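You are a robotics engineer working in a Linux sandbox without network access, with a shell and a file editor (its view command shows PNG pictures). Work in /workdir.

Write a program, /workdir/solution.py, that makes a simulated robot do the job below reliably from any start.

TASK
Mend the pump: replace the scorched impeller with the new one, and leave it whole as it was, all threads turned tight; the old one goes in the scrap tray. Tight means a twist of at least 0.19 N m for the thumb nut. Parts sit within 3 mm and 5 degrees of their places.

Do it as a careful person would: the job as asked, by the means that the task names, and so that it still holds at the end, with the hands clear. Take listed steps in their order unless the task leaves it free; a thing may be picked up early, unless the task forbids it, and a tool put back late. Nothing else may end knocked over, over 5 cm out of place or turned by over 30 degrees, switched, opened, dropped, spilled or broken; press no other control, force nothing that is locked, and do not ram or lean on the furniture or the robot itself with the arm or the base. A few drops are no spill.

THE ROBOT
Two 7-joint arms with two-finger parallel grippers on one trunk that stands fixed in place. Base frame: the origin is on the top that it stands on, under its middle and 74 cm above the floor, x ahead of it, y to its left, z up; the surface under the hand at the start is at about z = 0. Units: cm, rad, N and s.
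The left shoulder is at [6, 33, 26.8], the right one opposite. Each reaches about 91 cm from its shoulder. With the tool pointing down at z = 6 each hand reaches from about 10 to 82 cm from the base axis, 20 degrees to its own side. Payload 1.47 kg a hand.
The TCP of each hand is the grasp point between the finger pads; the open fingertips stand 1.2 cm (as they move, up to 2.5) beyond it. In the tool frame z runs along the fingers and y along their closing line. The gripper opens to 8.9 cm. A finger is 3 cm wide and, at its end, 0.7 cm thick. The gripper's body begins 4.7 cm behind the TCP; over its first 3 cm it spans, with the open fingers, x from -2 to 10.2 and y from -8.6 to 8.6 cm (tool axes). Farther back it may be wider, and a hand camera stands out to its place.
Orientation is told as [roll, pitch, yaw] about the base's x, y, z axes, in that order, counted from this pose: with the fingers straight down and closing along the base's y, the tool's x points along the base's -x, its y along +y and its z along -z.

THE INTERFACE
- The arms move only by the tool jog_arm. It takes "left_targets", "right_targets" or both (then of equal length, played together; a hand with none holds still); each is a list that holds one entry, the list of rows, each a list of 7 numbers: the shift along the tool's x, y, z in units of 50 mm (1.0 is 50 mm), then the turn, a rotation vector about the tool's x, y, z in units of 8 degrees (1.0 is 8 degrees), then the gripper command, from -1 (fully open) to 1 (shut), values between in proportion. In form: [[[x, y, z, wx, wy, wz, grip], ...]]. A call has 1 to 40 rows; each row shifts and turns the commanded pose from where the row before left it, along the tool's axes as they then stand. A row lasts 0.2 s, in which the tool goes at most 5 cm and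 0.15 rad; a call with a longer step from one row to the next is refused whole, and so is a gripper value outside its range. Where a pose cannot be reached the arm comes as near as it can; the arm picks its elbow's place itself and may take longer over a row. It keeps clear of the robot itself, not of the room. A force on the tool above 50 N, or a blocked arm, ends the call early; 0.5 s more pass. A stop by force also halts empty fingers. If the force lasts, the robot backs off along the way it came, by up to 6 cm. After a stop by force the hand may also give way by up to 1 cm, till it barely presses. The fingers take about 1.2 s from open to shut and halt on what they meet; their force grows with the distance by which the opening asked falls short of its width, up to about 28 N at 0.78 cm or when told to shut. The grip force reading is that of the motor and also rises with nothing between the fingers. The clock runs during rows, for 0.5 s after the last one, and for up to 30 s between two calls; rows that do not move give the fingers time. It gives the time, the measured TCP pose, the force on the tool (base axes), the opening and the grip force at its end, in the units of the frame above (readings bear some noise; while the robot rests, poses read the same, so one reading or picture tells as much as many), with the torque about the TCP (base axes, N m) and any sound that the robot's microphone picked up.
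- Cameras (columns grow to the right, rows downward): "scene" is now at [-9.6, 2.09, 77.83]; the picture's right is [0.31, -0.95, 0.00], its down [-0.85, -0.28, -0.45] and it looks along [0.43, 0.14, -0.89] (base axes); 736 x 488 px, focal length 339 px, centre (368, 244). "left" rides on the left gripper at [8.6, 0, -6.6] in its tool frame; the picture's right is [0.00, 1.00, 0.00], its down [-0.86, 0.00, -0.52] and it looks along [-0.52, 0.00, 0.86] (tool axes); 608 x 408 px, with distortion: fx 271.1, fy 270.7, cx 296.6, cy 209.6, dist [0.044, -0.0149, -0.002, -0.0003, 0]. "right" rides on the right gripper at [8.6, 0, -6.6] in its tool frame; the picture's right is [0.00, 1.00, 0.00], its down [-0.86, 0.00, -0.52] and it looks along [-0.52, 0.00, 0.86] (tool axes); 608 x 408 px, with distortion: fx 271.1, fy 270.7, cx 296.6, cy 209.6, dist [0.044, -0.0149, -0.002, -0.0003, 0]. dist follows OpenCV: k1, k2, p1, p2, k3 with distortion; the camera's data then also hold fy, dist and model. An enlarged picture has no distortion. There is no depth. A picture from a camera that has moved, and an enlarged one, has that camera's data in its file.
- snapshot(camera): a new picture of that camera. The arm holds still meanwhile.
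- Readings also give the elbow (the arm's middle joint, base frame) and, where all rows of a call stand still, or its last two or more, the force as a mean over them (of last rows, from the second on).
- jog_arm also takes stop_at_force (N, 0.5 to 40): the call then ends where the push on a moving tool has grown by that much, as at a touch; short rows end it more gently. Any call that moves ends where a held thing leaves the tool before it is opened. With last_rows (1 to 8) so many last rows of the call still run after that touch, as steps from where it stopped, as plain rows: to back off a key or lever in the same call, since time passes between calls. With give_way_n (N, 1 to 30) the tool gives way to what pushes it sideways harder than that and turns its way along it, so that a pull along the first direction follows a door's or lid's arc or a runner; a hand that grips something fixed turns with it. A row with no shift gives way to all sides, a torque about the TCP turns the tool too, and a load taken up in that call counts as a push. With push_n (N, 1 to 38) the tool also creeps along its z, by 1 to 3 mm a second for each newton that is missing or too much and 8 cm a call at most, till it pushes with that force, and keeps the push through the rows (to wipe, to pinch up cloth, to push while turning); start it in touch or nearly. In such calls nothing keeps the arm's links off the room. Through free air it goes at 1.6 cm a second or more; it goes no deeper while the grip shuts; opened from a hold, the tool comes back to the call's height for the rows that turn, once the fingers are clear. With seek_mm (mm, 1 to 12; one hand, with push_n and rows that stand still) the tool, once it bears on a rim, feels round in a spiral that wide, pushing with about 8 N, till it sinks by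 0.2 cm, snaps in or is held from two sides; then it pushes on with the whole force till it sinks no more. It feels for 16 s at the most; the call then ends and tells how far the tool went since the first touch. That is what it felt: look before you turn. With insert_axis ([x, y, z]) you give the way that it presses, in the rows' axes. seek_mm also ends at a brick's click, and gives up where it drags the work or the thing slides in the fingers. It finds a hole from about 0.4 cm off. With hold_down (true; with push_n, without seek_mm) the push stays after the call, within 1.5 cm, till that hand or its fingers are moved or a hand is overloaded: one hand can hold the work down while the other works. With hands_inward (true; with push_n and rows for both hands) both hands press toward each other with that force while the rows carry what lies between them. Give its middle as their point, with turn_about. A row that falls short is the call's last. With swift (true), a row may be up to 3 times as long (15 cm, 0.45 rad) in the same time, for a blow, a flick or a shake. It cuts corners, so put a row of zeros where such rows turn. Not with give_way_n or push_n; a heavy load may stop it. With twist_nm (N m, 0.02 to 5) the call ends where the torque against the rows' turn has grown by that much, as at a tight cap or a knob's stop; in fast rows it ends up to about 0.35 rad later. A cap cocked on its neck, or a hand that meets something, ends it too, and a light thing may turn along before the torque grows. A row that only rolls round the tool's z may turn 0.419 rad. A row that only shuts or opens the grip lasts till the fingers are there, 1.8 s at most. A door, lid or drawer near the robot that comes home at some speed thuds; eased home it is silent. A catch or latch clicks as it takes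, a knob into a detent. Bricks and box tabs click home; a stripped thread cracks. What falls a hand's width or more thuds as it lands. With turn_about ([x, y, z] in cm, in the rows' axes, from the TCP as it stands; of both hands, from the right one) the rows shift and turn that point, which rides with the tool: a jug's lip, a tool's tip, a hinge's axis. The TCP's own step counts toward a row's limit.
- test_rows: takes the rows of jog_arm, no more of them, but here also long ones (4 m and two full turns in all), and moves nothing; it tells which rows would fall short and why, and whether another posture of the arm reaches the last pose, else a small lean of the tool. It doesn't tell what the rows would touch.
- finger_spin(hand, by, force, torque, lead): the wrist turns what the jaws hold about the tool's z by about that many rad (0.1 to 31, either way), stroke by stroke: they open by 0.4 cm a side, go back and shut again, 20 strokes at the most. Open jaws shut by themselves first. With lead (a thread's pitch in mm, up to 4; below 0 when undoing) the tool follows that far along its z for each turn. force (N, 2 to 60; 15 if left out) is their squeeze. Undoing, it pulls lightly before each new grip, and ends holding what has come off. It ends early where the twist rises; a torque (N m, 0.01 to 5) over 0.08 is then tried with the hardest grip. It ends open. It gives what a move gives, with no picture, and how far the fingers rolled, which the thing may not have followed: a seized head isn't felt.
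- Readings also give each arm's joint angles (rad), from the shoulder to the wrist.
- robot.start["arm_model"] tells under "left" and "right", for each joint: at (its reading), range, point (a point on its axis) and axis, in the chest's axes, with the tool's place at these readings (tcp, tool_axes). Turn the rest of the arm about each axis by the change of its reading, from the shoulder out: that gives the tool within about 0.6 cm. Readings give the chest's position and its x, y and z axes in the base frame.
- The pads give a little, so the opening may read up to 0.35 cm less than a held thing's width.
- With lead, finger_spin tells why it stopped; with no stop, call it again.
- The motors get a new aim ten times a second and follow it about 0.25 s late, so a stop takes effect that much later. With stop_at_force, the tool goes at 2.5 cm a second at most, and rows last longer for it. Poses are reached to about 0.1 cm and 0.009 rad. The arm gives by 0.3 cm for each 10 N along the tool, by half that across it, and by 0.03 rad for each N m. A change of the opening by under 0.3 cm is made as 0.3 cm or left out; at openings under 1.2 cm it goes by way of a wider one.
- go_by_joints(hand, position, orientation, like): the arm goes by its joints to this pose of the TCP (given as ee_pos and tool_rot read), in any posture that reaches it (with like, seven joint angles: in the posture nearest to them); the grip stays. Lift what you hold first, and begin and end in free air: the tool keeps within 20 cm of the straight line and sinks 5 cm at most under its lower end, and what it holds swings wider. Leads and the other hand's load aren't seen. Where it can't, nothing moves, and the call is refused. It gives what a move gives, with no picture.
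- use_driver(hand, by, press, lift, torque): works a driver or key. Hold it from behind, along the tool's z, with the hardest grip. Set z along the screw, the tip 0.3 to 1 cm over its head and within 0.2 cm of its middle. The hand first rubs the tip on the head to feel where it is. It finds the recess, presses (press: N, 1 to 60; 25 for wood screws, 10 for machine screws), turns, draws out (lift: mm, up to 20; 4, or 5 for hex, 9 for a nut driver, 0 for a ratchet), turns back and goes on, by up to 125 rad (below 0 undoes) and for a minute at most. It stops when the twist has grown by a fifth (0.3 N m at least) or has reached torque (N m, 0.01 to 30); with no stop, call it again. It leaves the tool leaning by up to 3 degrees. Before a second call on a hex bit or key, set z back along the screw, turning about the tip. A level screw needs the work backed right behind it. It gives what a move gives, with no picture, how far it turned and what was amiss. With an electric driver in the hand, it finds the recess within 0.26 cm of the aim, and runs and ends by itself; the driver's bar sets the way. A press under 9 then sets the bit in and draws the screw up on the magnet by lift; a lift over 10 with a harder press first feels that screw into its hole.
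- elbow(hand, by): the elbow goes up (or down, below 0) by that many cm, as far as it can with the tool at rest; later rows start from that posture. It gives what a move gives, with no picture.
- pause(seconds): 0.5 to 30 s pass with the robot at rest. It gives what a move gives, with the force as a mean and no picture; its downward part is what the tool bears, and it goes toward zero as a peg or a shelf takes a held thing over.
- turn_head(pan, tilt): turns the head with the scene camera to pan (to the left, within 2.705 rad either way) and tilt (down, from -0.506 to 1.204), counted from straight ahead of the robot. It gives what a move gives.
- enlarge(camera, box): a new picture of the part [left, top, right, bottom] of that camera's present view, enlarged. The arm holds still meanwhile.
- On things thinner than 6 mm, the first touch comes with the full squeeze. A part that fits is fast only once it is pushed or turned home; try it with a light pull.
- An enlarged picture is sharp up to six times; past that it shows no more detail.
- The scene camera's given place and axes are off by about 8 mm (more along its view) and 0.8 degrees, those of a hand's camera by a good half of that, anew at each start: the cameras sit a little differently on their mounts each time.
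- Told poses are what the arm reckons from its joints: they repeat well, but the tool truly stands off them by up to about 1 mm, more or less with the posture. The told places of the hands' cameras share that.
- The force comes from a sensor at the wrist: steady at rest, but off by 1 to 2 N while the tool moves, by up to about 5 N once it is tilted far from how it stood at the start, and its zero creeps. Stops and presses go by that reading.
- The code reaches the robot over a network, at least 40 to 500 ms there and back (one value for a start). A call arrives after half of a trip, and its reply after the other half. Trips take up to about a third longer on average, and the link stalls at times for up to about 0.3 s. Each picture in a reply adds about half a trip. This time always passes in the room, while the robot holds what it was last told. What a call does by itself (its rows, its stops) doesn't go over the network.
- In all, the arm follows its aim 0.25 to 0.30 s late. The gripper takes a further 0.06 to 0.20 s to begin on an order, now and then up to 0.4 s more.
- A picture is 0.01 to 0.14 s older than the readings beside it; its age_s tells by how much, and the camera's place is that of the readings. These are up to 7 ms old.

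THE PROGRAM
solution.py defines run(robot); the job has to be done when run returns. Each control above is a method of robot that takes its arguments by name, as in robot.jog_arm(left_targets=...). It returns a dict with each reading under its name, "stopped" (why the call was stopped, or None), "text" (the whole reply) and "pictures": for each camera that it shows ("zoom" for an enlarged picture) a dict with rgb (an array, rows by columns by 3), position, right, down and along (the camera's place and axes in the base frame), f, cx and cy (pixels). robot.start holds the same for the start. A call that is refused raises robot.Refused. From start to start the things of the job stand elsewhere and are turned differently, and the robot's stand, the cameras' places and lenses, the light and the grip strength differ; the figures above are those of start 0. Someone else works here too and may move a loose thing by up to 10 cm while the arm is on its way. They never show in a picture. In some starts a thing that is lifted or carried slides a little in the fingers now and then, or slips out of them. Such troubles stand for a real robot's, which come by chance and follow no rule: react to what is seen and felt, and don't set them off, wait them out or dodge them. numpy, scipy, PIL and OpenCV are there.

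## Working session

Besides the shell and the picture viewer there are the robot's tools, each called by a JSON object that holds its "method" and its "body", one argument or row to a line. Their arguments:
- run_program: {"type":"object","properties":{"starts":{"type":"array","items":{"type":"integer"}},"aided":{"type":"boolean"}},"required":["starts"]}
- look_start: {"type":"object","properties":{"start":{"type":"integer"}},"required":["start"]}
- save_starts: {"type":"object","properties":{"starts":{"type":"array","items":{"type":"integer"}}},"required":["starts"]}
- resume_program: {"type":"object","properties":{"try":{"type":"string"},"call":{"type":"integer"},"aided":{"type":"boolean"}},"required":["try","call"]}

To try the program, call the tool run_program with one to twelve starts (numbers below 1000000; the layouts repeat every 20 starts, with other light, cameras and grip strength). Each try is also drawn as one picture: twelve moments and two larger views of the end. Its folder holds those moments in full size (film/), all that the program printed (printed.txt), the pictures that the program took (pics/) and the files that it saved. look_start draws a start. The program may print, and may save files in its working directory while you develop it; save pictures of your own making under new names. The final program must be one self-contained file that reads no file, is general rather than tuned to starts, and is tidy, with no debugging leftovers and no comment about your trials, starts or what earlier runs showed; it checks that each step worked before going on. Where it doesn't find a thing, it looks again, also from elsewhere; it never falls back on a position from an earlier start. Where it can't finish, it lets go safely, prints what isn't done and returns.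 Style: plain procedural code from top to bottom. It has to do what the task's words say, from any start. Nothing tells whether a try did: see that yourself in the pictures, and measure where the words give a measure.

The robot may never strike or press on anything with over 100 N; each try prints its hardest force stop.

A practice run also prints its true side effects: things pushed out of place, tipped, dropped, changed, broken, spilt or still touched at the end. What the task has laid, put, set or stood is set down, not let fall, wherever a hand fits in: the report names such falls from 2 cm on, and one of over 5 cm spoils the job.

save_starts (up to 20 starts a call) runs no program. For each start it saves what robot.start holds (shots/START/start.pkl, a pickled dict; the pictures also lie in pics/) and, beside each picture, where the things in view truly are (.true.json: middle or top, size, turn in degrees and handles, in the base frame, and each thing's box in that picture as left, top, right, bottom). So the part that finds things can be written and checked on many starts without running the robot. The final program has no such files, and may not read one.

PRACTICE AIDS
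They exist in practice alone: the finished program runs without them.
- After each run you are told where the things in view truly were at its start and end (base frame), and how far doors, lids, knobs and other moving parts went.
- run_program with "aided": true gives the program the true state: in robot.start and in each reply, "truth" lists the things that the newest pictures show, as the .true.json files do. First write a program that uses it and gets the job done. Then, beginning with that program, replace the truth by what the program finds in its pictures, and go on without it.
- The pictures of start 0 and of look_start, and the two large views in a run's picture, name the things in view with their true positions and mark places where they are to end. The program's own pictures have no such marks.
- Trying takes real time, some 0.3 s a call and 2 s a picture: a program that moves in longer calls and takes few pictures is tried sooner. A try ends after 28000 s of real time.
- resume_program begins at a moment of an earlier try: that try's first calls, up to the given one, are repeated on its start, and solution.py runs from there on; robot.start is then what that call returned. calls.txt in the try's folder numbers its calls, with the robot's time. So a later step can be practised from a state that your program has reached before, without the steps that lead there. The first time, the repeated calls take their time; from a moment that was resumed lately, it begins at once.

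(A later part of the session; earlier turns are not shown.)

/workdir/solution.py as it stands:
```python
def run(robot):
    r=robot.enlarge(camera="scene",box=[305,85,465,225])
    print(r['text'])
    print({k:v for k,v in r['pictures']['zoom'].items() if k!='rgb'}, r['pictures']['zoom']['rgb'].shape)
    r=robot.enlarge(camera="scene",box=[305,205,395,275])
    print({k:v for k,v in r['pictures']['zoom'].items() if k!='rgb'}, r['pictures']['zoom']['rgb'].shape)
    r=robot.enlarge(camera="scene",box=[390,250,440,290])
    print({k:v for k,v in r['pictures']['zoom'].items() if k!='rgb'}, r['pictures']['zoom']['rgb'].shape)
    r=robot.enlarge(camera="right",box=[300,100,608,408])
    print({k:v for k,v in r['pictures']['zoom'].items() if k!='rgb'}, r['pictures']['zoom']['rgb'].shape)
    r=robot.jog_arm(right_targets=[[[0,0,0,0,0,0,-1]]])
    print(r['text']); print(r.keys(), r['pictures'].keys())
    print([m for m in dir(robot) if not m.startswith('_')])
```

{"method": "run_program", "body": {
  "starts": [4],
  "aided": true
}}

```text
start 4: the program ran to its end; ended at 2 s after 5 calls; force stops 0; side effects: none; picture: runs/002_start4/film.png
truly, at the start (base frame, cm): new impeller middle [23.8, 3.8, 1.8], turned 110.0 degrees; pump cover middle [24.6, 22.5, 11.4], turned -90.0 degrees; thumb nut middle [28.7, 23.0, 11.3], turned -90.0 degrees; thumb nut middle [21.3, 27.7, 11.3], turned -90.0 degrees; thumb nut middle [20.5, 18.7, 11.3], turned -90.0 degrees; scrap top [22.1, 46.8, 0.4], turned -115.0 degrees; outlet fitting middle [5.5, 74.0, 1.4], turned -3.0 degrees; pump leaflet middle [48.8, 25.9, 13.3], turned -84.0 degrees; tool box lid middle [60.4, -26.0, 16.7], turned to -0.0 degrees (shut 0.0, open 105.0); copper elbow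 middle [41.5, 70.0, 1.4], turned 130.0 degrees; scrap tray middle [22.1, 46.8, 1.3], turned -115.0 degrees
truly, at the end (base frame, cm): new impeller middle [23.8, 3.8, 1.8], turned 110.0 degrees; pump cover middle [24.6, 22.5, 11.4], turned -90.0 degrees; thumb nut middle [28.7, 23.0, 11.3], turned -90.0 degrees; thumb nut middle [21.3, 27.7, 11.3], turned -90.0 degrees; thumb nut middle [20.5, 18.7, 11.3], turned -90.0 degrees; scrap top [22.1, 46.8, 0.4], turned -115.0 degrees; outlet fitting middle [5.5, 74.0, 1.4], turned -3.0 degrees; pump leaflet middle [48.8, 25.9, 13.3], turned -84.0 degrees; tool box lid middle [60.4, -26.0, 16.7], turned to -0.0 degrees (shut 0.0, open 105.0); copper elbow middle [41.5, 70.0, 1.4], turned 130.0 degrees; scrap tray middle [22.1, 46.8, 1.3], turned -115.0 degrees
truly, parts that move: tool box lid turns from 0 (shut) to 105 (open) degrees: -0 at the start, -0 to -0 on the way, -0 at the end
3.49 times; it has an f, cx and cy of its own
{'position': array([-9.73,  2.74, 77.93]), 'right': array([ 0.4012, -0.916 ,  0.    ]), 'down': array([-0.8132, -0.3561, -0.4603]), 'along': array([ 0.4216,  0.1846, -0.8878]), 'f': 1016.4, 'cx': 308.7, 'cy': 554.2, 'age_s': 0.025} (488, 736, 3)
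{'position': array([-9.73,  2.74, 77.93]), 'right': array([ 0.4011, -0.916 ,  0.    ]), 'down': array([-0.8132, -0.3561, -0.4603]), 'along': array([ 0.4216,  0.1846, -0.8878]), 'f': 2032.9, 'cx': 493.5, 'cy': 271.9, 'age_s': 0.046} (488, 736, 3)
{'position': array([-9.73,  2.74, 77.93]), 'right': array([ 0.4011, -0.916 ,  0.    ]), 'down': array([-0.8132, -0.3561, -0.4603]), 'along': array([ 0.4216,  0.1846, -0.8878]), 'f': 3557.5, 'cx': -205.4, 'cy': -73.2, 'age_s': 0.048} (488, 736, 3)
{'position': array([30.38,  1.63, 46.56]), 'right': array([-2.5e-03,  1.0e+00,  7.0e-04]), 'down': array([0.855 , 0.0017, 0.5186]), 'along': array([ 0.5186,  0.0019, -0.855 ]), 'f': 364.5, 'cx': 198.6, 'cy': 146.1, 'age_s': 0.046} (410, 608, 3)
time: 2.2
left_ee_pos: [18.69, 70.98, 38.01]
left_tool_rot: [0.0, 0.0, -0.002]
left_wrist_force: [0.0, -0.1, 0.0]
left_mean force: [0.01, 0.03, -0.02]
left_torque: [0.01, 0.0, 0.0]
left_width: 8.88
left_finger_force: 0.0
left_joint angles: [-1.623, -0.264, 0.312, 1.864, 0.08, 1.529, 1.817]
left_elbow: [7.81, 30.33, 56.41]
right_ee_pos: [39.08, 1.58, 39.97]
right_tool_rot: [0.0, -0.002, 0.002]
right_wrist_force: [0.0, 0.1, -0.2]
right_mean force: [0.01, -0.13, 0.03]
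right_torque: [-0.01, 0.0, 0.0]
right_width: 8.88
right_finger_force: 0.0
right_joint angles: [0.735, 0.033, 0.075, 1.508, -0.003, 1.599, -2.334]
right_elbow: [10.31, -28.51, 55.91]
right joints allow a turn about the tool's z of: [5.236, -0.698]
chest position: [-0.02, -0.01, 26.79]
chest axes: [[1.0, 0.0, 0.0], [0.0, 1.0, 0.0], [0.0, 0.0, 1.0]]
head pan, tilt: [0.412, 1.093]
dict_keys(['stopped', 'text', 'time', 'left_ee_pos', 'left_tool_rot', 'left_wrist_force', 'left_mean force', 'left_torque', 'left_width', 'left_finger_force', 'left_joint angles', 'left_elbow', 'right_ee_pos', 'right_tool_rot', 'right_wrist_force', 'right_mean force', 'right_torque', 'right_width', 'right_finger_force', 'right_joint angles', 'right_elbow', "right joints allow a turn about the tool's z of", 'chest position', 'chest axes', 'head pan, tilt', 'truth', 'pictures']) dict_keys([])
['Refused', 'start']
```

```bash
cd /workdir; ls -R runs/002_start4; cat runs/002_start4/calls.txt; cat runs/002_start4/printed.txt | head -20
```

```text
runs/002_start4:
calls.txt
film
film.png
pics
printed.txt
solution.py

runs/002_start4/film:
00_0s.png
01_0s.png
02_0s.png
03_0s.png
04_0s.png
05_0s.png
06_2s.png
07_2s.png
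08_2s.png
09_2s.png
10_2s.png
11_2s.png

runs/002_start4/pics:
000_left.json
000_left.png
000_right.json
000_right.png
000_scene.json
000_scene.png
001_zoom.json
001_zoom.png
002_zoom.json
002_zoom.png
003_zoom.json
003_zoom.png
004_zoom.json
004_zoom.png
1 0.1 s enlarge
2 0.5 s enlarge
3 0.8 s enlarge
4 1.1 s enlarge
5 2.2 s jog_arm
3.49 times; it has an f, cx and cy of its own
{'position': array([-9.73,  2.74, 77.93]), 'right': array([ 0.4012, -0.916 ,  0.    ]), 'down': array([-0.8132, -0.3561, -0.4603]), 'along': array([ 0.4216,  0.1846, -0.8878]), 'f': 1016.4, 'cx': 308.7, 'cy': 554.2, 'age_s': 0.025} (488, 736, 3)
{'position': array([-9.73,  2.74, 77.93]), 'right': array([ 0.4011, -0.916 ,  0.    ]), 'down': array([-0.8132, -0.3561, -0.4603]), 'along': array([ 0.4216,  0.1846, -0.8878]), 'f': 2032.9, 'cx': 493.5, 'cy': 271.9, 'age_s': 0.046} (488, 736, 3)
{'position': array([-9.73,  2.74, 77.93]), 'right': array([ 0.4011, -0.916 ,  0.    ]), 'down': array([-0.8132, -0.3561, -0.4603]), 'along': array([ 0.4216,  0.1846, -0.8878]), 'f': 3557.5, 'cx': -205.4, 'cy': -73.2, 'age_s': 0.048} (488, 736, 3)
{'position': array([30.38,  1.63, 46.56]), 'right': array([-2.5e-03,  1.0e+00,  7.0e-04]), 'down': array([0.855 , 0.0017, 0.5186]), 'along': array([ 0.5186,  0.0019, -0.855 ]), 'f': 364.5, 'cx': 198.6, 'cy': 146.1, 'age_s': 0.046} (410, 608, 3)
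time: 2.2
left_ee_pos: [18.69, 70.98, 38.01]
left_tool_rot: [0.0, 0.0, -0.002]
left_wrist_force: [0.0, -0.1, 0.0]
left_mean force: [0.01, 0.03, -0.02]
left_torque: [0.01, 0.0, 0.0]
left_width: 8.88
left_finger_force: 0.0
left_joint angles: [-1.623, -0.264, 0.312, 1.864, 0.08, 1.529, 1.817]
left_elbow: [7.81, 30.33, 56.41]
right_ee_pos: [39.08, 1.58, 39.97]
right_tool_rot: [0.0, -0.002, 0.002]
right_wrist_force: [0.0, 0.1, -0.2]
right_mean force: [0.01, -0.13, 0.03]
right_torque: [-0.01, 0.0, 0.0]
```

View /workdir/runs/002_start4/pics/001_zoom.png

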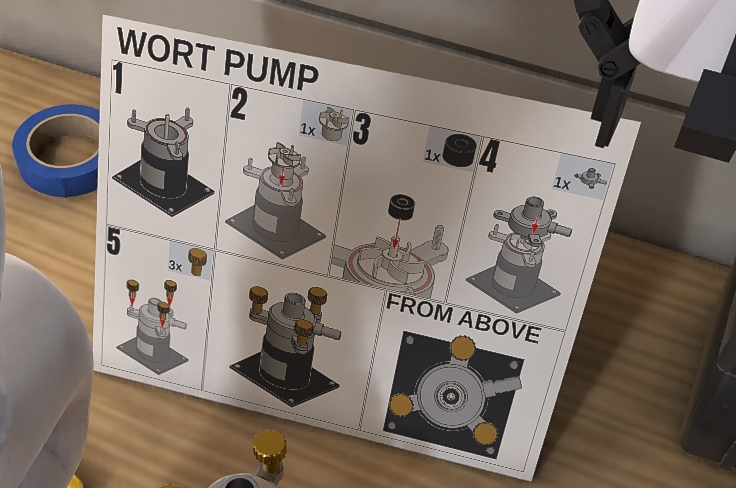

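View /workdir/runs/002_start4/pics/002_zoom.png

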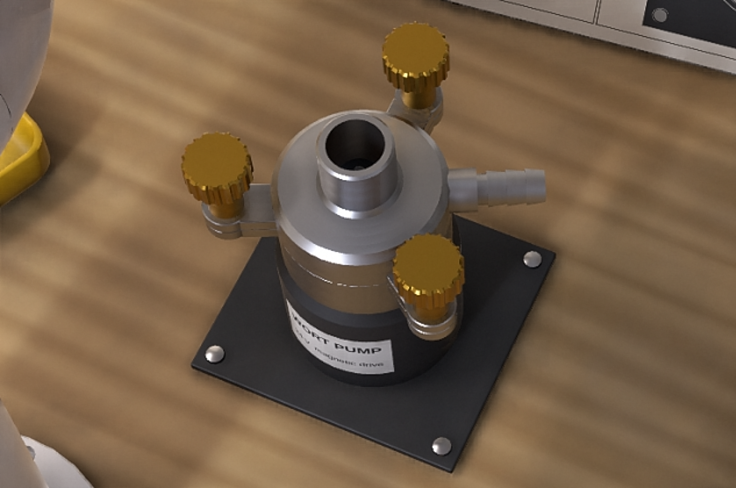

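View /workdir/runs/002_start4/pics/003_zoom.png

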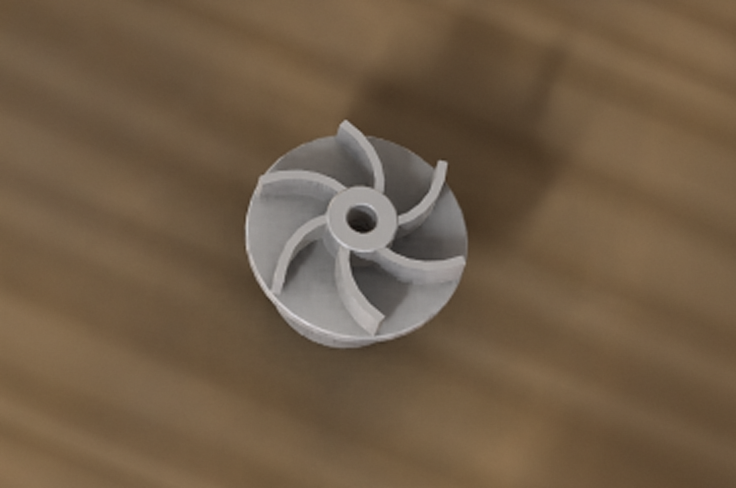

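View /workdir/runs/002_start4/film.png

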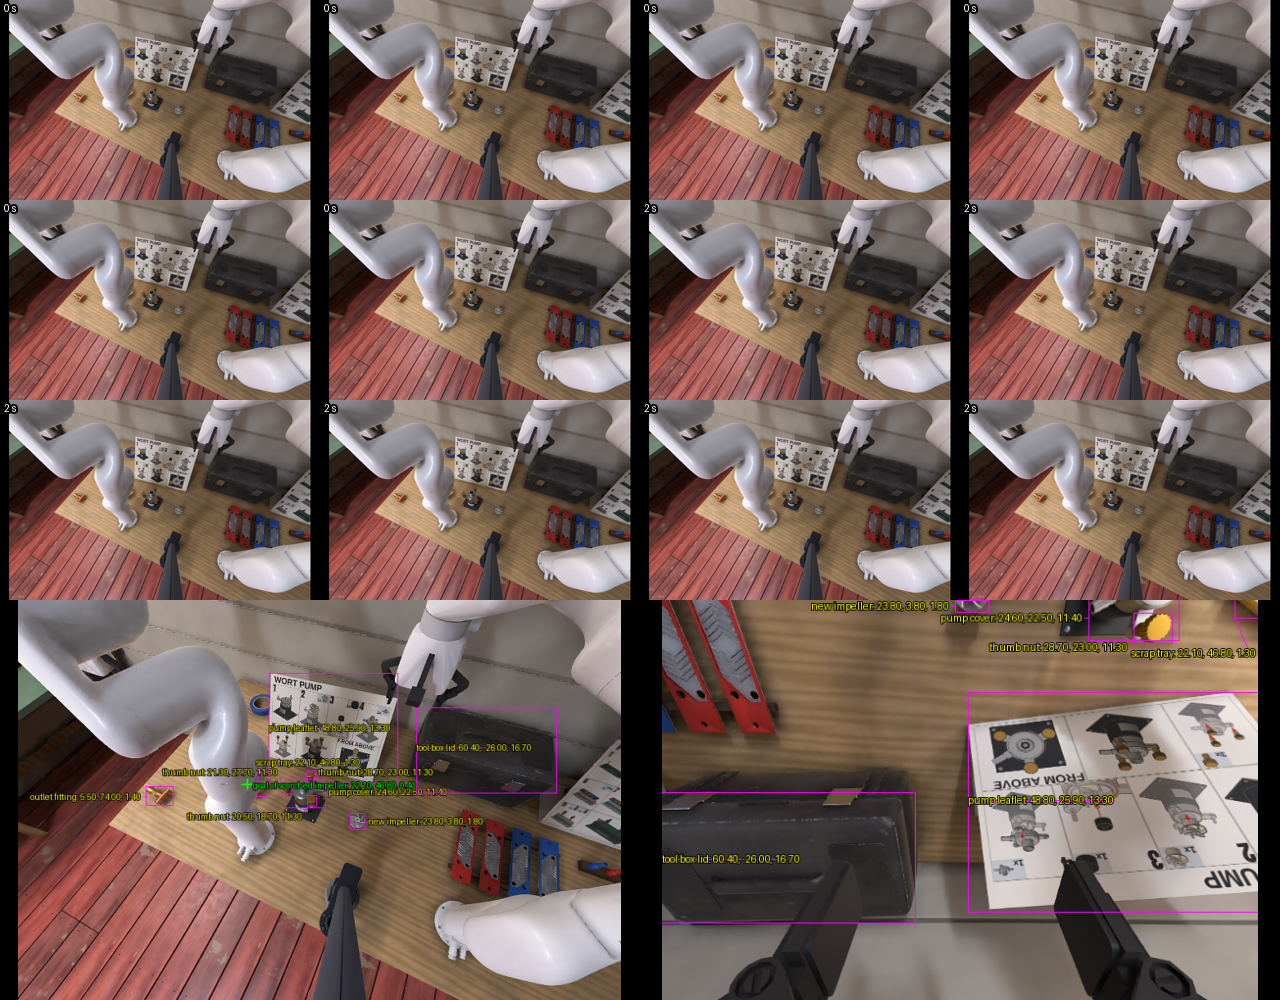

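```bash
mkdir -p /workdir/dev; cd /workdir/dev; cat > lib.py <<'E'
import math, json, pickle
import numpy as np, cv2
from scipy.spatial.transform import Rotation as Rot
R0=np.diag([-1.,1.,-1.])
S={}
GRIP={'left':-1.,'right':-1.}
def note(r):
    S.update({k:v for k,v in r.items() if k!='pictures'})
    return r
def pose(h):
    return np.array(S[h+'_ee_pos'],float), Rot.from_euler('xyz',S[h+'_tool_rot']).as_matrix()@R0
def down(yaw):
    return Rot.from_euler('z',yaw,degrees=True).as_matrix()@R0
def yaw_of(h): return math.degrees(S[h+'_tool_rot'][2])
def rows_between(p0,Ra,p1,Rb,grip,step=4.0,turn=0.14,n=None):
    rv=Rot.from_matrix(Ra.T@Rb).as_rotvec()
    d=np.asarray(p1,float)-p0
    n=n or max(1,int(math.ceil(max(np.linalg.norm(d)/step,np.linalg.norm(rv)/turn))))
    rows=[];R=Ra
    dR=Rot.from_rotvec(rv/n).as_matrix()
    for i in range(n):
        rows.append([float(v) for v in [*(R.T@d/n/5.0),*(np.degrees(rv/n)/8),grip]])
        R=R@dR
    return rows
def jog(robot,h,rows,**k):
    for i in range(0,len(rows),40):
        r=note(robot.jog_arm(**{h+'_targets':[rows[i:i+40]]},**k))
        if r['stopped']: print('STOPPED',r['stopped']); break
    return r
def move(robot,h,p,R=None,step=4.0,still=0,**k):
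    p0,Ra=pose(h)
    if R is None: R=Ra
    if np.isscalar(R): R=down(R)
    rows=rows_between(p0,Ra,p,R,GRIP[h],step)+[[0,0,0,0,0,0,GRIP[h]]]*still
    return jog(robot,h,rows,**k)
def w2g(w): return float(np.clip(1-2*w/8.9,-1,1))
def grip(robot,h,w):
    GRIP[h]=w2g(w)
    return jog(robot,h,[[0,0,0,0,0,0,GRIP[h]]])
def st(h,tag=''):
    print(tag,'t',S['time'],'p',S[h+'_ee_pos'],'r',S[h+'_tool_rot'],'F',S[h+'_wrist_force'],'T',S[h+'_torque'],'w',S[h+'_width'],'g',S[h+'_finger_force'],'j7',S[h+'_joint angles'][6])
def extra(r):
    import re
    for l in r['text'].split('\n'):
        if not re.match(r'(time|left_|right_|chest|head pan|(left|right) joints allow)',l): print('   >>',l)
def truth(names=None):
    for t in S.get('truth',[]):
        if names is None or any(n in t['name'] for n in names): print('   truth',t['name'],t.get('centre'),t.get('yaw'),t.get('tilt'))
def project(pic,P):
    d=np.atleast_2d(P)-pic['position']
    x=d@pic['right'];y=d@pic['down'];z=d@pic['along']
    return np.stack([pic['cx']+pic['f']*x/z,pic['cy']+pic['f']*y/z],-1)
def zoom_at(robot,h,P,size):
    p,R=pose(h)
    c=p+R@np.array([8.6,0,-6.6]); al=R@np.array([-.5175,0,.8557]); dn=R@np.array([-.8557,0,-.5175]); rt=R[:,1]
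    d=np.asarray(P)-c; z=d@al
    u=296.6+271*(d@rt)/z; v=209.6+271*(d@dn)/z; hh=271*size/2/z
    box=[max(0,u-hh*1.49),max(0,v-hh),min(608,u+hh*1.49),min(408,v+hh)]
    r=note(robot.enlarge(camera=h,box=[int(round(b)) for b in box]))
    return r['pictures']['zoom']
E
cat > e1.py <<'E'
def run(robot):
    note(robot.start)
    C=np.array([28.5,8.0,0])
    r=move(robot,'left',[30,55,40],0); st('left'); extra(r)
    r=move(robot,'right',[C[0],C[1],30],0); st('right'); extra(r)
    note(robot.snapshot(camera='right')); truth()
    for yaw in (0,-60,-120,-180,-240):
        r=move(robot,'right',[C[0],C[1],20],yaw); st('right'); extra(r)
        zoom_at(robot,'right',C+[0,0,11],14)
    r=move(robot,'right',[C[0],C[1],30],-120); st('right'); extra(r)
    r=move(robot,'right',[C[0],C[1],30],0); st('right'); extra(r)
    for w in (7,5,3.3,2.5,1.7,0):
        r=grip(robot,'right',w); st('right',w)
        note(robot.snapshot(camera='right'))
E
cat > mk.sh <<'E'
#!/bin/sh
cat /workdir/dev/lib.py /workdir/dev/$1 > /workdir/solution.py
E
chmod +x mk.sh; ./mk.sh e1.py
cat > mont.py <<'E'
import sys,cv2,numpy as np,glob
out=sys.argv[1]; cols=int(sys.argv[2]); sc=float(sys.argv[3])
fs=[f for a in sys.argv[4:] for f in sorted(glob.glob(a))]
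ims=[]
for f in fs:
    im=cv2.imread(f); im=cv2.resize(im,(int(608*sc),int(408*sc)),interpolation=cv2.INTER_AREA)
    cv2.putText(im,f.split('/')[-1][:-4],(3,14),0,0.45,(0,255,255),1); ims.append(im)
while len(ims)%cols: ims.append(np.zeros_like(ims[0]))
cv2.imwrite(out,np.vstack([np.hstack(ims[i:i+cols]) for i in range(0,len(ims),cols)]))
E
```

```text
(no output)
```

{"method": "run_program", "body": {
  "starts": [2],
  "aided": true
}}

```text
start 2: the program ran to its end; ended at 29 s after 27 calls; force stops 0; side effects: none; picture: runs/003_start2/film.png
truly, at the start (base frame, cm): new impeller middle [18.8, -7.3, 1.8], turned -146.0 degrees; thrust bush middle [28.5, 8.0, 10.8], turned -90.0 degrees; pump cover middle [29.6, 7.5, 11.4], turned -90.0 degrees; thumb nut middle [33.7, 8.0, 11.3], turned -90.0 degrees; thumb nut middle [26.3, 12.7, 11.3], turned -90.0 degrees; thumb nut middle [25.5, 3.7, 11.3], turned -90.0 degrees; scorched impeller middle [28.5, 8.0, 8.4], turned -90.0 degrees; scrap top [29.0, 26.5, 0.4], turned -86.0 degrees; pump leaflet middle [63.7, 11.9, 13.3], turned -94.0 degrees; copper elbow middle [46.5, 55.0, 1.4], turned 130.0 degrees; scrap tray middle [29.0, 26.5, 1.3], turned -86.0 degrees
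truly, at the end (base frame, cm): new impeller middle [18.8, -7.3, 1.8], turned -146.0 degrees; thrust bush middle [28.5, 8.0, 10.8], turned -90.0 degrees; pump cover middle [29.6, 7.5, 11.4], turned -90.0 degrees; thumb nut middle [33.7, 8.0, 11.3], turned -90.0 degrees; thumb nut middle [26.3, 12.7, 11.3], turned -90.0 degrees; thumb nut middle [25.5, 3.7, 11.3], turned -90.0 degrees; scrap top [29.0, 26.5, 0.4], turned -86.0 degrees; scrap tray middle [29.0, 26.5, 1.3], turned -86.0 degrees; pump leaflet middle [63.7, 11.9, 13.3], turned -94.0 degrees; copper elbow middle [46.5, 55.0, 1.4], turned 130.0 degrees
 t 1.8 p [29.96, 55.02, 39.98] r [0.0, -0.002, -0.001] F [-0.3, -0.6, -0.1] T [0.08, -0.04, 0.01] w 8.88 g 0.1 j7 2.342
 t 3.4 p [28.41, 8.0, 30.05] r [-0.002, 0.0, -0.001] F [0.3, 0.0, 0.1] T [0.0, 0.06, 0.01] w 8.88 g 0.0 j7 -2.077
   truth new impeller [18.8, -7.3, 1.8] -146.0 0
   truth thrust bush [28.5, 8.0, 10.8] -90.0 0
   truth pump cover [29.6, 7.5, 11.4] -90.0 0
   truth thumb nut [33.7, 8.0, 11.3] -90.0 0
   truth thumb nut [26.3, 12.7, 11.3] -90.0 0
   truth thumb nut [25.5, 3.7, 11.3] -90.0 0
   truth scrap None -86.0 None
   truth scrap tray [29.0, 26.5, 1.3] -86.0 0
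   truth pump leaflet [63.7, 11.9, 13.3] -94.0 0
   truth copper elbow [46.5, 55.0, 1.4] 130.0 0
 t 4.7 p [28.57, 8.0, 19.97] r [-0.002, 0.0, -0.001] F [0.0, 0.1, 0.6] T [-0.01, 0.01, 0.01] w 8.88 g 0.0 j7 -2.066
 t 7.0 p [28.43, 8.05, 19.98] r [0.003, 0.003, -1.049] F [0.1, 0.1, 0.1] T [-0.02, 0.03, 0.01] w 8.88 g 0.0 j7 -1.019
 t 9.3 p [28.61, 7.96, 20.01] r [-0.005, 0.002, -2.089] F [0.1, 0.0, 0.0] T [-0.01, 0.02, 0.0] w 8.88 g 0.1 j7 0.016
 t 11.7 p [28.51, 7.99, 19.95] r [0.001, 0.002, 3.14] F [0.0, 0.0, 0.3] T [0.0, 0.02, 0.0] w 8.88 g 0.1 j7 1.079
 t 14.0 p [28.51, 8.02, 20.05] r [0.0, 0.002, 2.093] F [0.2, -0.1, 0.3] T [0.01, 0.02, 0.01] w 8.88 g 0.1 j7 2.126
 t 17.7 p [28.5, 8.06, 29.92] r [-0.002, -0.007, -2.093] F [-0.1, 0.1, 0.1] T [-0.03, -0.01, 0.0] w 8.88 g 0.0 j7 0.012
 t 21.3 p [28.46, 8.03, 30.12] r [0.007, -0.002, 0.004] F [0.0, 0.2, 0.3] T [-0.03, 0.0, 0.0] w 8.88 g 0.1 j7 -2.086
7 t 22.5 p [28.46, 8.03, 30.11] r [0.007, -0.002, 0.002] F [-0.1, 0.2, 0.3] T [-0.03, -0.01, 0.0] w 7.0 g 0.1 j7 -2.084
5 t 23.8 p [28.46, 8.03, 30.11] r [0.007, -0.002, 0.002] F [0.0, 0.2, 0.2] T [-0.03, -0.01, 0.0] w 4.99 g 0.0 j7 -2.084
3.3 t 25.1 p [28.46, 8.03, 30.11] r [0.007, -0.002, 0.002] F [-0.2, 0.3, 0.3] T [-0.05, -0.04, 0.0] w 3.29 g 0.1 j7 -2.084
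2.5 t 26.2 p [28.46, 8.03, 30.11] r [0.007, -0.002, 0.002] F [-0.1, 0.3, 0.2] T [-0.04, -0.01, -0.01] w 2.48 g 0.0 j7 -2.084
1.7 t 27.6 p [28.46, 8.03, 30.11] r [0.007, -0.002, 0.002] F [0.0, 0.3, 0.3] T [-0.04, 0.0, 0.0] w 1.68 g 0.1 j7 -2.084
0 t 28.9 p [28.45, 8.03, 30.1] r [0.007, -0.002, 0.002] F [-0.1, 0.3, 0.3] T [-0.04, -0.02, 0.0] w 0.0 g 22.6 j7 -2.084
```

```bash
cd /workdir; ls runs/003_start2/pics | grep png | tr '\n' ' '; python3 dev/mont.py /tmp/a.png 2 1.0 'runs/003_start2/pics/00[1-9]_right.png' 'runs/003_start2/pics/*zoom.png' ; python3 dev/mont.py /tmp/b.png 3 0.7 'runs/003_start2/pics/0[12]?_right.png'
```

```text
000_left.png 000_right.png 000_scene.png 003_right.png 005_zoom.png 008_zoom.png 010_zoom.png 012_zoom.png 015_zoom.png 020_right.png 022_right.png 024_right.png 026_right.png 029_right.png 031_right.png 
```

View /tmp/a.png

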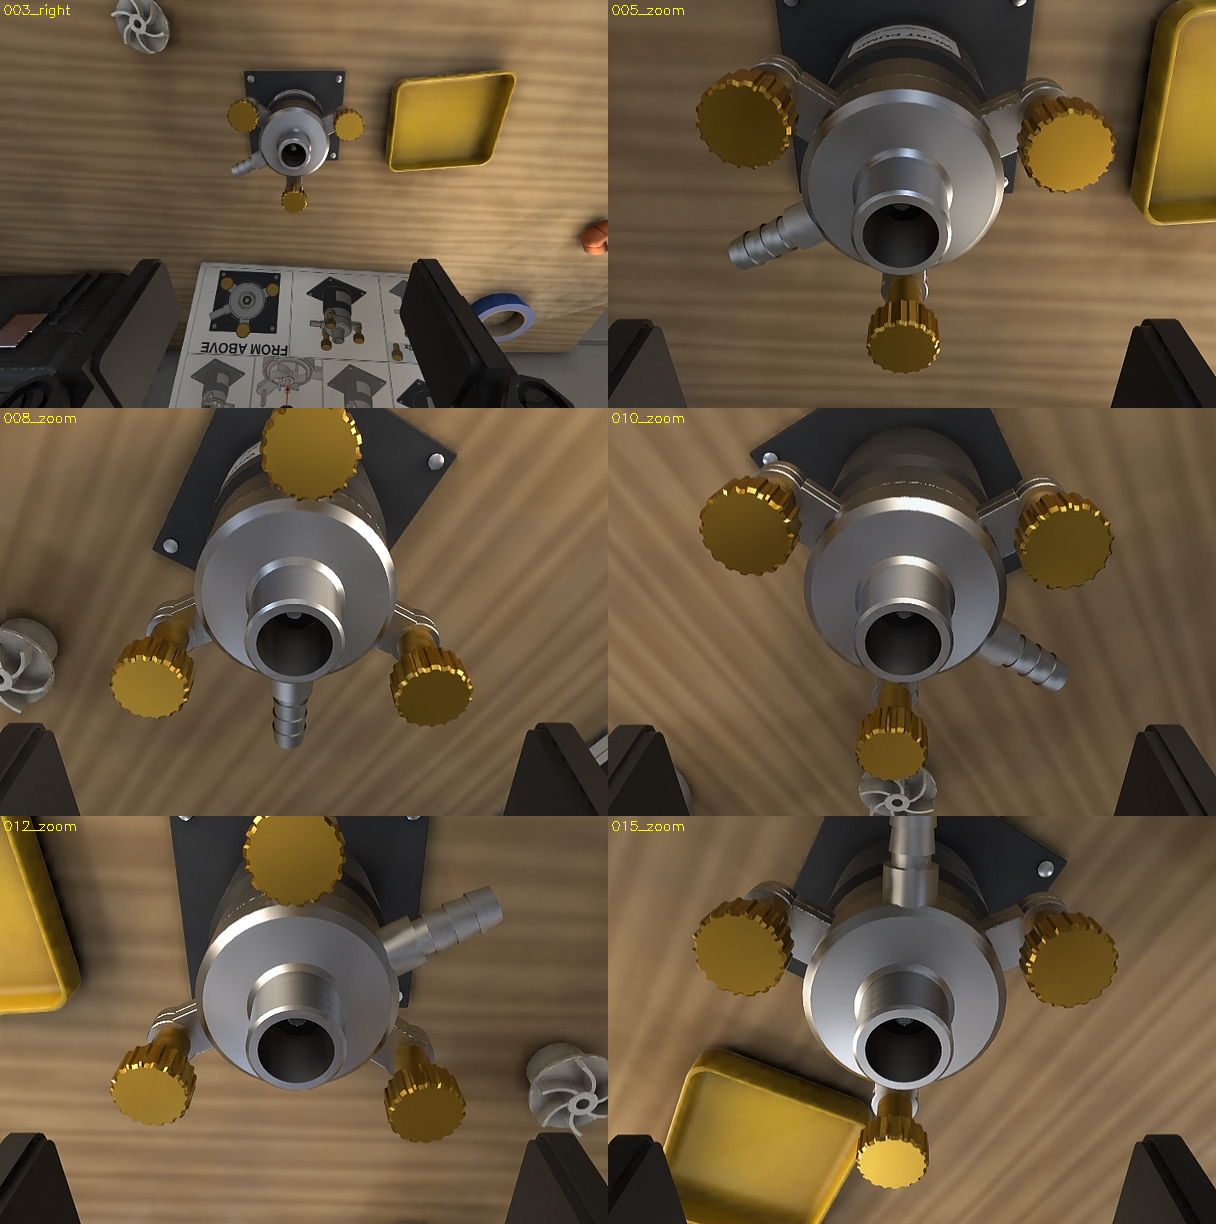

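```bash
cd /workdir/dev; cat > e2.py <<'E'
def run(robot):
    note(robot.start)
    r=move(robot,'left',[30,55,40],0)
    r=move(robot,'right',[33,-12,30],0)
    r=move(robot,'right',[33,-12,4],0); st('right')
    for w in (8.9,7,5.5,4.8,3.3,2.5,1.7,0.5):
        grip(robot,'right',w)
        r=move(robot,'right',[33,-12,3.0],0); st('right','pre')
        r=move(robot,'right',[33,-12,0.5],0,step=0.1,stop_at_force=3); st('right',w); extra(r)
        r=note(robot.pause(seconds=0.5)); st('right'); print(S['right_mean force'])
        r=move(robot,'right',[33,-12,3.5],0)
    print('fine moves')
    for k in range(3):
        r=move(robot,'right',[35,-10,10+k],20*k); st('right')
        for j in range(3):
            r=move(robot,'right',[35,-10,10+k],20*k); st('right','   ')
E
./mk.sh e2.py
cat > off.py <<'E'
import json,glob,cv2,numpy as np
from scipy.spatial.transform import Rotation as Rot
def load(f):
    d=json.load(open(f[:-4]+'.json'))
    d={k:(np.array(v,float) if isinstance(v,list) else v) for k,v in d.items()}
    d['rgb']=cv2.imread(f)[:,:,::-1].copy(); d['file']=f
    return d
def cam(pic,fix):
    M=np.stack([pic['right'],pic['down'],pic['along']],1)
    return pic['position']+M@fix[:3], M@Rot.from_rotvec(fix[3:6]).as_matrix()
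def proj(pic,fix,P):
    c,M=cam(pic,fix); d=(np.atleast_2d(P)-c)@M
    return np.stack([pic['cx']+pic['f']*d[:,0]/d[:,2],pic['cy']+pic['f']*d[:,1]/d[:,2]],-1)
def back(pic,fix,uv,z):
    c,M=cam(pic,fix); uv=np.atleast_2d(uv)
    d=np.stack([(uv[:,0]-pic['cx'])/pic['f'],(uv[:,1]-pic['cy'])/pic['f'],np.ones(len(uv))],-1)@M.T
    return c+d*((z-c[2])/d[:,2])[:,None]
def circ(c,r,n=72):
    a=np.linspace(0,2*np.pi,n,endpoint=False)
    return np.stack([c[0]+r*np.cos(a),c[1]+r*np.sin(a),np.full(n,float(c[2]))],-1)
def dots(im,uv,col=(255,0,0),s=1):
    for u,v in uv:
        cv2.circle(im,(int(round((u+0.5)*s*16-8)),int(round((v+0.5)*s*16-8))),12,col,-1,cv2.LINE_AA,4)
E
cat > /tmp/f1.py <<'E'
import sys; sys.path.insert(0,'/workdir/dev')
from off import *
from scipy.optimize import least_squares
pics=[load(f) for f in sorted(glob.glob('/workdir/runs/003_start2/pics/*zoom.png'))]
print([ (p['rgb'].shape,p['f'],p['cx'],p['cy']) for p in pics])
# bore contour
obs=[]
for p in pics:
    g=cv2.cvtColor(p['rgb'],cv2.COLOR_RGB2GRAY)
    u,v=proj(p,np.zeros(6),[28.5,8,13.7])[0]
    g=cv2.GaussianBlur(g,(0,0),1.0).astype(float)
    from scipy.ndimage import map_coordinates as mc
    m=(g<60).astype(np.uint8); n,l,s,c=cv2.connectedComponentsWithStats(m)
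    k=min([i for i in range(1,n) if s[i,4]>1500],key=lambda i:np.hypot(*(c[i]-[u,v])))
    u,v=c[k]; pts=[]
    for a in np.linspace(0,2*np.pi,60,endpoint=False):
        r=np.arange(25,46,.25); pr=mc(g,[v+r*np.sin(a),u+r*np.cos(a)],order=1); d=np.gradient(pr); i=d.argmax()
        pts.append([u+r[i]*np.cos(a),v+r[i]*np.sin(a)])
    obs.append(np.array(pts)); print(u,v,back(p,np.zeros(6),[u,v],13.7))
def res(x):
    o=[]
    for p,ob in zip(pics,obs):
        P=back(p,x[:6],ob,13.7); o.append(np.hypot(P[:,0]-x[6],P[:,1]-x[7])-x[8])
    return np.concatenate(o+[x[:3]*0.01,x[3:6]*0.5])
r=least_squares(res,np.r_[np.zeros(6),28.5,8,1.1],loss='soft_l1',f_scale=0.02); print(r.x, np.median(abs(r.fun)))
fix=r.x[:6]; C=r.x[6:8]; np.save('/tmp/fix.npy',r.x)
ims=[]
for p in pics[:2]:
    im=cv2.resize(p['rgb'],None,fx=1.5,fy=1.5,interpolation=cv2.INTER_CUBIC)
    for rr,z in ((r.x[8],13.7),(1.4,13.6),(1.4,11.7),(2.9,11.7),(3.2,11.4),(3.2,9.0)): dots(im,proj(p,fix,circ([*C,z],rr)),s=1.5)
    for a in (0,115,235):
        c=C+5.2*np.array([np.cos(np.radians(a)),np.sin(np.radians(a))])
        for rr,z in ((1.25,12.9),(1.25,11.9),(.65,9.6)): dots(im,proj(p,fix,circ([*c,z],rr,30)),(0,255,0),s=1.5)
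    ims.append(im[:600])
cv2.imwrite('/tmp/a.png',np.vstack(ims)[:,:,::-1])
E
python3 /tmp/f1.py
```

```text
[((410, 608, 3), 521.9, 303.0, 226.1), ((410, 608, 3), 524.1, 303.9, 221.5), ((410, 608, 3), 524.3, 305.8, 223.4), ((410, 608, 3), 524.3, 304.9, 223.4), ((410, 608, 3), 524.3, 304.0, 225.3)]
292.13594704684317 236.0007637474542 [[28.06744499  7.60203306 13.7       ]]
294.31543274244007 236.69551616266943 [[28.09194526  8.16127605 13.7       ]]
294.65971685971687 235.53462033462034 [[28.5389166   8.44662215 13.7       ]]
295.75328354365183 234.85990213752254 [[29.01160099  8.18034284 13.7       ]]
294.94037796113923 234.7396859196167 [[28.97513238  7.60016185 13.7       ]]
[-3.41250107e-02  7.44361785e-01  1.55305493e+01  5.40822554e-02
 -5.24990256e-02  1.11846185e-03 -3.97001130e+02 -5.10593674e+02
  6.70786092e+02] 0.0009265563080589345
```

{"method": "run_program", "body": {
  "starts": [2],
  "aided": true
}}

```text
start 2: the program ran to its end; ended at 71 s after 55 calls; force stops 0; side effects: none; picture: runs/004_start2/film.png
truly, at the start (base frame, cm): new impeller middle [18.8, -7.3, 1.8], turned -146.0 degrees; thrust bush middle [28.5, 8.0, 10.8], turned -90.0 degrees; pump cover middle [29.6, 7.5, 11.4], turned -90.0 degrees; thumb nut middle [33.7, 8.0, 11.3], turned -90.0 degrees; thumb nut middle [26.3, 12.7, 11.3], turned -90.0 degrees; thumb nut middle [25.5, 3.7, 11.3], turned -90.0 degrees; scorched impeller middle [28.5, 8.0, 8.4], turned -90.0 degrees; scrap top [29.0, 26.5, 0.4], turned -86.0 degrees; pump leaflet middle [63.7, 11.9, 13.3], turned -94.0 degrees; copper elbow middle [46.5, 55.0, 1.4], turned 130.0 degrees; scrap tray middle [29.0, 26.5, 1.3], turned -86.0 degrees
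truly, at the end (base frame, cm): new impeller middle [18.8, -7.3, 1.8], turned -146.0 degrees; pump cover middle [29.6, 7.5, 11.4], turned -90.0 degrees; thumb nut middle [33.7, 8.0, 11.3], turned -90.0 degrees; thumb nut middle [26.3, 12.7, 11.3], turned -90.0 degrees; thumb nut middle [25.5, 3.7, 11.3], turned -90.0 degrees; scrap top [29.0, 26.5, 0.4], turned -86.0 degrees; pump leaflet middle [63.7, 11.9, 13.3], turned -94.0 degrees; chiller plate middle [35.5, -46.4, 1.5], turned 0.0 degrees; scrap tray middle [29.0, 26.5, 1.3], turned -86.0 degrees; copper elbow middle [46.5, 55.0, 1.4], turned 130.0 degrees; tool box lid middle [65.4, -41.0, 16.7], turned to -0.0 degrees (shut 0.0, open 105.0); tool box middle [65.5, -41.0, 6.2], turned -88.0 degrees
truly, parts that move: tool box lid turns from 0 (shut) to 105 (open) degrees: -0 at the start, -0 to -0 on the way, -0 at the end
 1.68 g 0.1 j7 -2.48
   >> stopped in row 8 (right hand): the force on the tool changed by as much as was asked; the commanded pose now lies on the row's line, as far along as the tool got
 t 53.0 p [33.08, -11.94, 2.5] r [0.0, 0.0, 0.003] F [-0.3, -0.3, 0.4] T [0.05, -0.05, 0.0] w 1.68 g 0.1 j7 -2.48
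[-0.26, -0.18, 0.47]
pre t 55.8 p [33.0, -11.91, 3.03] r [-0.001, 0.0, 0.003] F [-0.2, -0.2, 0.4] T [0.03, -0.03, 0.01] w 0.4 g 0.0 j7 -2.478
STOPPED stopped in row 7 (right hand): the force on the tool changed by as much as was asked; the commanded pose now lies on the row's line, as far along as the tool got
0.5 t 57.9 p [33.0, -11.93, 2.46] r [-0.001, 0.0, 0.003] F [-0.2, 0.0, 0.3] T [0.0, -0.03, 0.0] w 0.4 g 0.0 j7 -2.478
   >> stopped in row 7 (right hand): the force on the tool changed by as much as was asked; the commanded pose now lies on the row's line, as far along as the tool got
 t 58.9 p [33.01, -11.93, 2.47] r [-0.001, 0.0, 0.003] F [-0.1, 0.0, 0.2] T [0.01, -0.02, 0.01] w 0.4 g 0.1 j7 -2.478
[-0.16, 0.0, 0.27]
fine moves
 t 60.7 p [35.02, -9.98, 10.01] r [0.002, -0.004, -0.007] F [-0.2, -0.1, 0.4] T [0.02, -0.02, 0.0] w 0.4 g 0.1 j7 -2.47
    t 61.5 p [35.03, -9.96, 10.02] r [0.002, 0.005, 0.003] F [-0.2, -0.1, 0.1] T [0.02, -0.03, 0.0] w 0.4 g 0.0 j7 -2.487
    t 62.3 p [35.03, -10.09, 10.0] r [0.002, -0.003, 0.004] F [-0.1, -0.1, 0.0] T [0.02, -0.02, 0.0] w 0.4 g 0.0 j7 -2.482
    t 63.1 p [34.94, -9.98, 10.01] r [0.0, 0.005, -0.005] F [0.0, -0.3, 0.1] T [0.03, 0.0, 0.0] w 0.4 g 0.0 j7 -2.477
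 t 64.4 p [35.03, -9.99, 10.99] r [-0.003, -0.002, 0.349] F [0.1, -0.2, 0.2] T [0.04, 0.02, 0.0] w 0.4 g 0.0 j7 -2.82
    t 65.3 p [35.04, -9.99, 10.98] r [-0.003, -0.002, 0.347] F [-0.1, -0.2, 0.2] T [0.04, -0.01, 0.0] w 0.4 g 0.1 j7 -2.819
    t 66.2 p [34.9, -9.98, 10.96] r [-0.003, -0.002, 0.347] F [-0.1, 0.0, 0.1] T [0.0, -0.02, 0.01] w 0.4 g 0.1 j7 -2.817
    t 67.0 p [35.06, -10.0, 10.96] r [0.009, 0.005, 0.356] F [-0.2, -0.1, 0.3] T [0.01, -0.03, 0.01] w 0.4 g 0.1 j7 -2.845
 t 68.2 p [34.96, -10.03, 12.05] r [-0.003, 0.002, 0.693] F [-0.2, -0.2, 0.0] T [0.01, -0.03, 0.0] w 0.4 g 0.2 j7 -3.054
    t 69.2 p [35.03, -9.96, 12.06] r [-0.003, 0.0, 0.703] F [-0.3, -0.1, 0.0] T [0.02, -0.05, 0.01] w 0.4 g 0.1 j7 -3.067
    t 70.0 p [35.03, -10.0, 11.93] r [0.004, -0.005, 0.695] F [0.0, 0.0, 0.1] T [0.0, 0.0, 0.0] w 0.4 g 0.1 j7 -3.068
    t 70.8 p [35.0, -10.0, 12.05] r [-0.004, 0.0, 0.694] F [-0.2, 0.2, 0.1] T [-0.03, -0.02, 0.0] w 0.4 g 0.1 j7 -3.058
```

View /tmp/a.png

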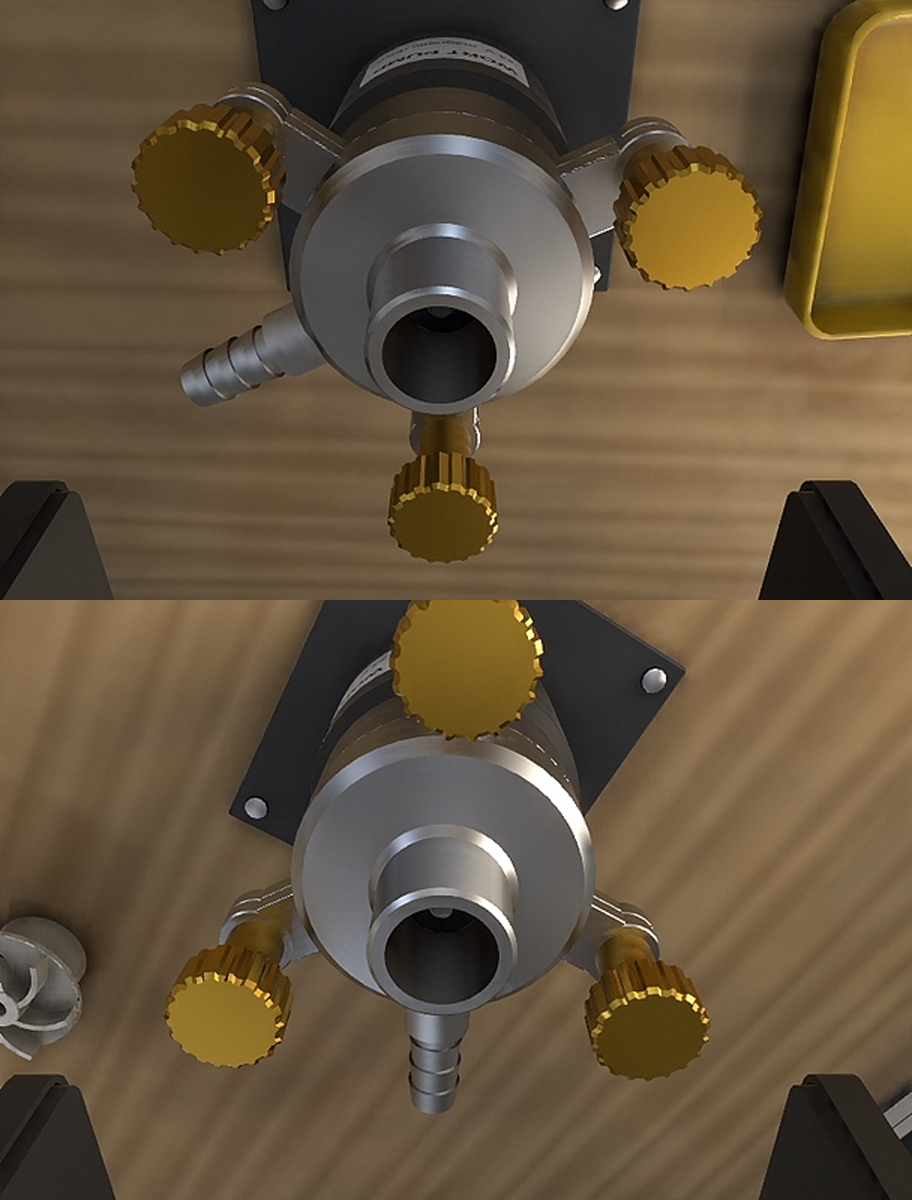

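```bash
cd /workdir; grep -E '^[0-9.]+ t' runs/004_start2/printed.txt | cut -c1-150
sed -i 's/o.append(np.hypot(P\[:,0\]-x\[6\],P\[:,1\]-x\[7\])-x\[8\])/o.append((np.hypot(P[:,0]-x[6],P[:,1]-x[7])-x[8])\/x[8])/; s/x\[:3\]\*0.01,x\[3:6\]\*0.5/x[:3]*0.1,x[3:6]*3,(x[6:8]-[28.5,8])*0.1/' /tmp/f1.py; python3 /tmp/f1.py | tail -3
```

```text
8.9 t 12.3 p [33.02, -12.0, 1.21] r [0.0, 0.0, -0.002] F [0.6, 0.1, 0.4] T [-0.01, 0.08, -0.01] w 8.88 g 0.0 j7 -2.477
7 t 19.8 p [33.03, -11.92, 1.85] r [0.0, 0.0, -0.002] F [0.2, -0.2, 0.4] T [0.02, 0.01, 0.01] w 7.0 g 0.3 j7 -2.475
5.5 t 27.7 p [33.01, -11.94, 2.18] r [0.0, 0.0, -0.002] F [-0.1, 0.1, 0.6] T [-0.02, 0.01, 0.01] w 5.47 g 0.0 j7 -2.475
4.8 t 33.9 p [33.05, -11.98, 2.31] r [0.0, 0.0, 0.003] F [-0.2, 0.2, 0.4] T [-0.03, -0.01, 0.0] w 4.8 g 0.0 j7 -2.48
3.3 t 40.1 p [33.08, -11.95, 2.49] r [0.0, 0.0, 0.004] F [-0.1, -0.1, 0.4] T [0.01, -0.02, 0.0] w 3.29 g 0.0 j7 -2.48
2.5 t 46.1 p [33.04, -12.02, 2.52] r [0.0, 0.0, 0.004] F [0.2, 0.0, 0.4] T [-0.01, 0.01, 0.0] w 2.48 g 0.1 j7 -2.48
1.7 t 51.9 p [33.09, -11.93, 2.5] r [0.0, 0.0, 0.003] F [-0.1, -0.2, 0.5] T [0.04, -0.04, 0.0] w 1.68 g 0.1 j7 -2.48
0.5 t 57.9 p [33.0, -11.93, 2.46] r [-0.001, 0.0, 0.003] F [-0.2, 0.0, 0.3] T [0.0, -0.03, 0.0] w 0.4 g 0.0 j7 -2.478
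[ 2.66261812e-01  7.09625534e-01 -1.83797868e-01  2.21712706e-02
  6.44121628e-04  2.55376642e-03  2.85361942e+01  7.89617537e+00
  1.14959067e+00] 0.014368543758540755
```

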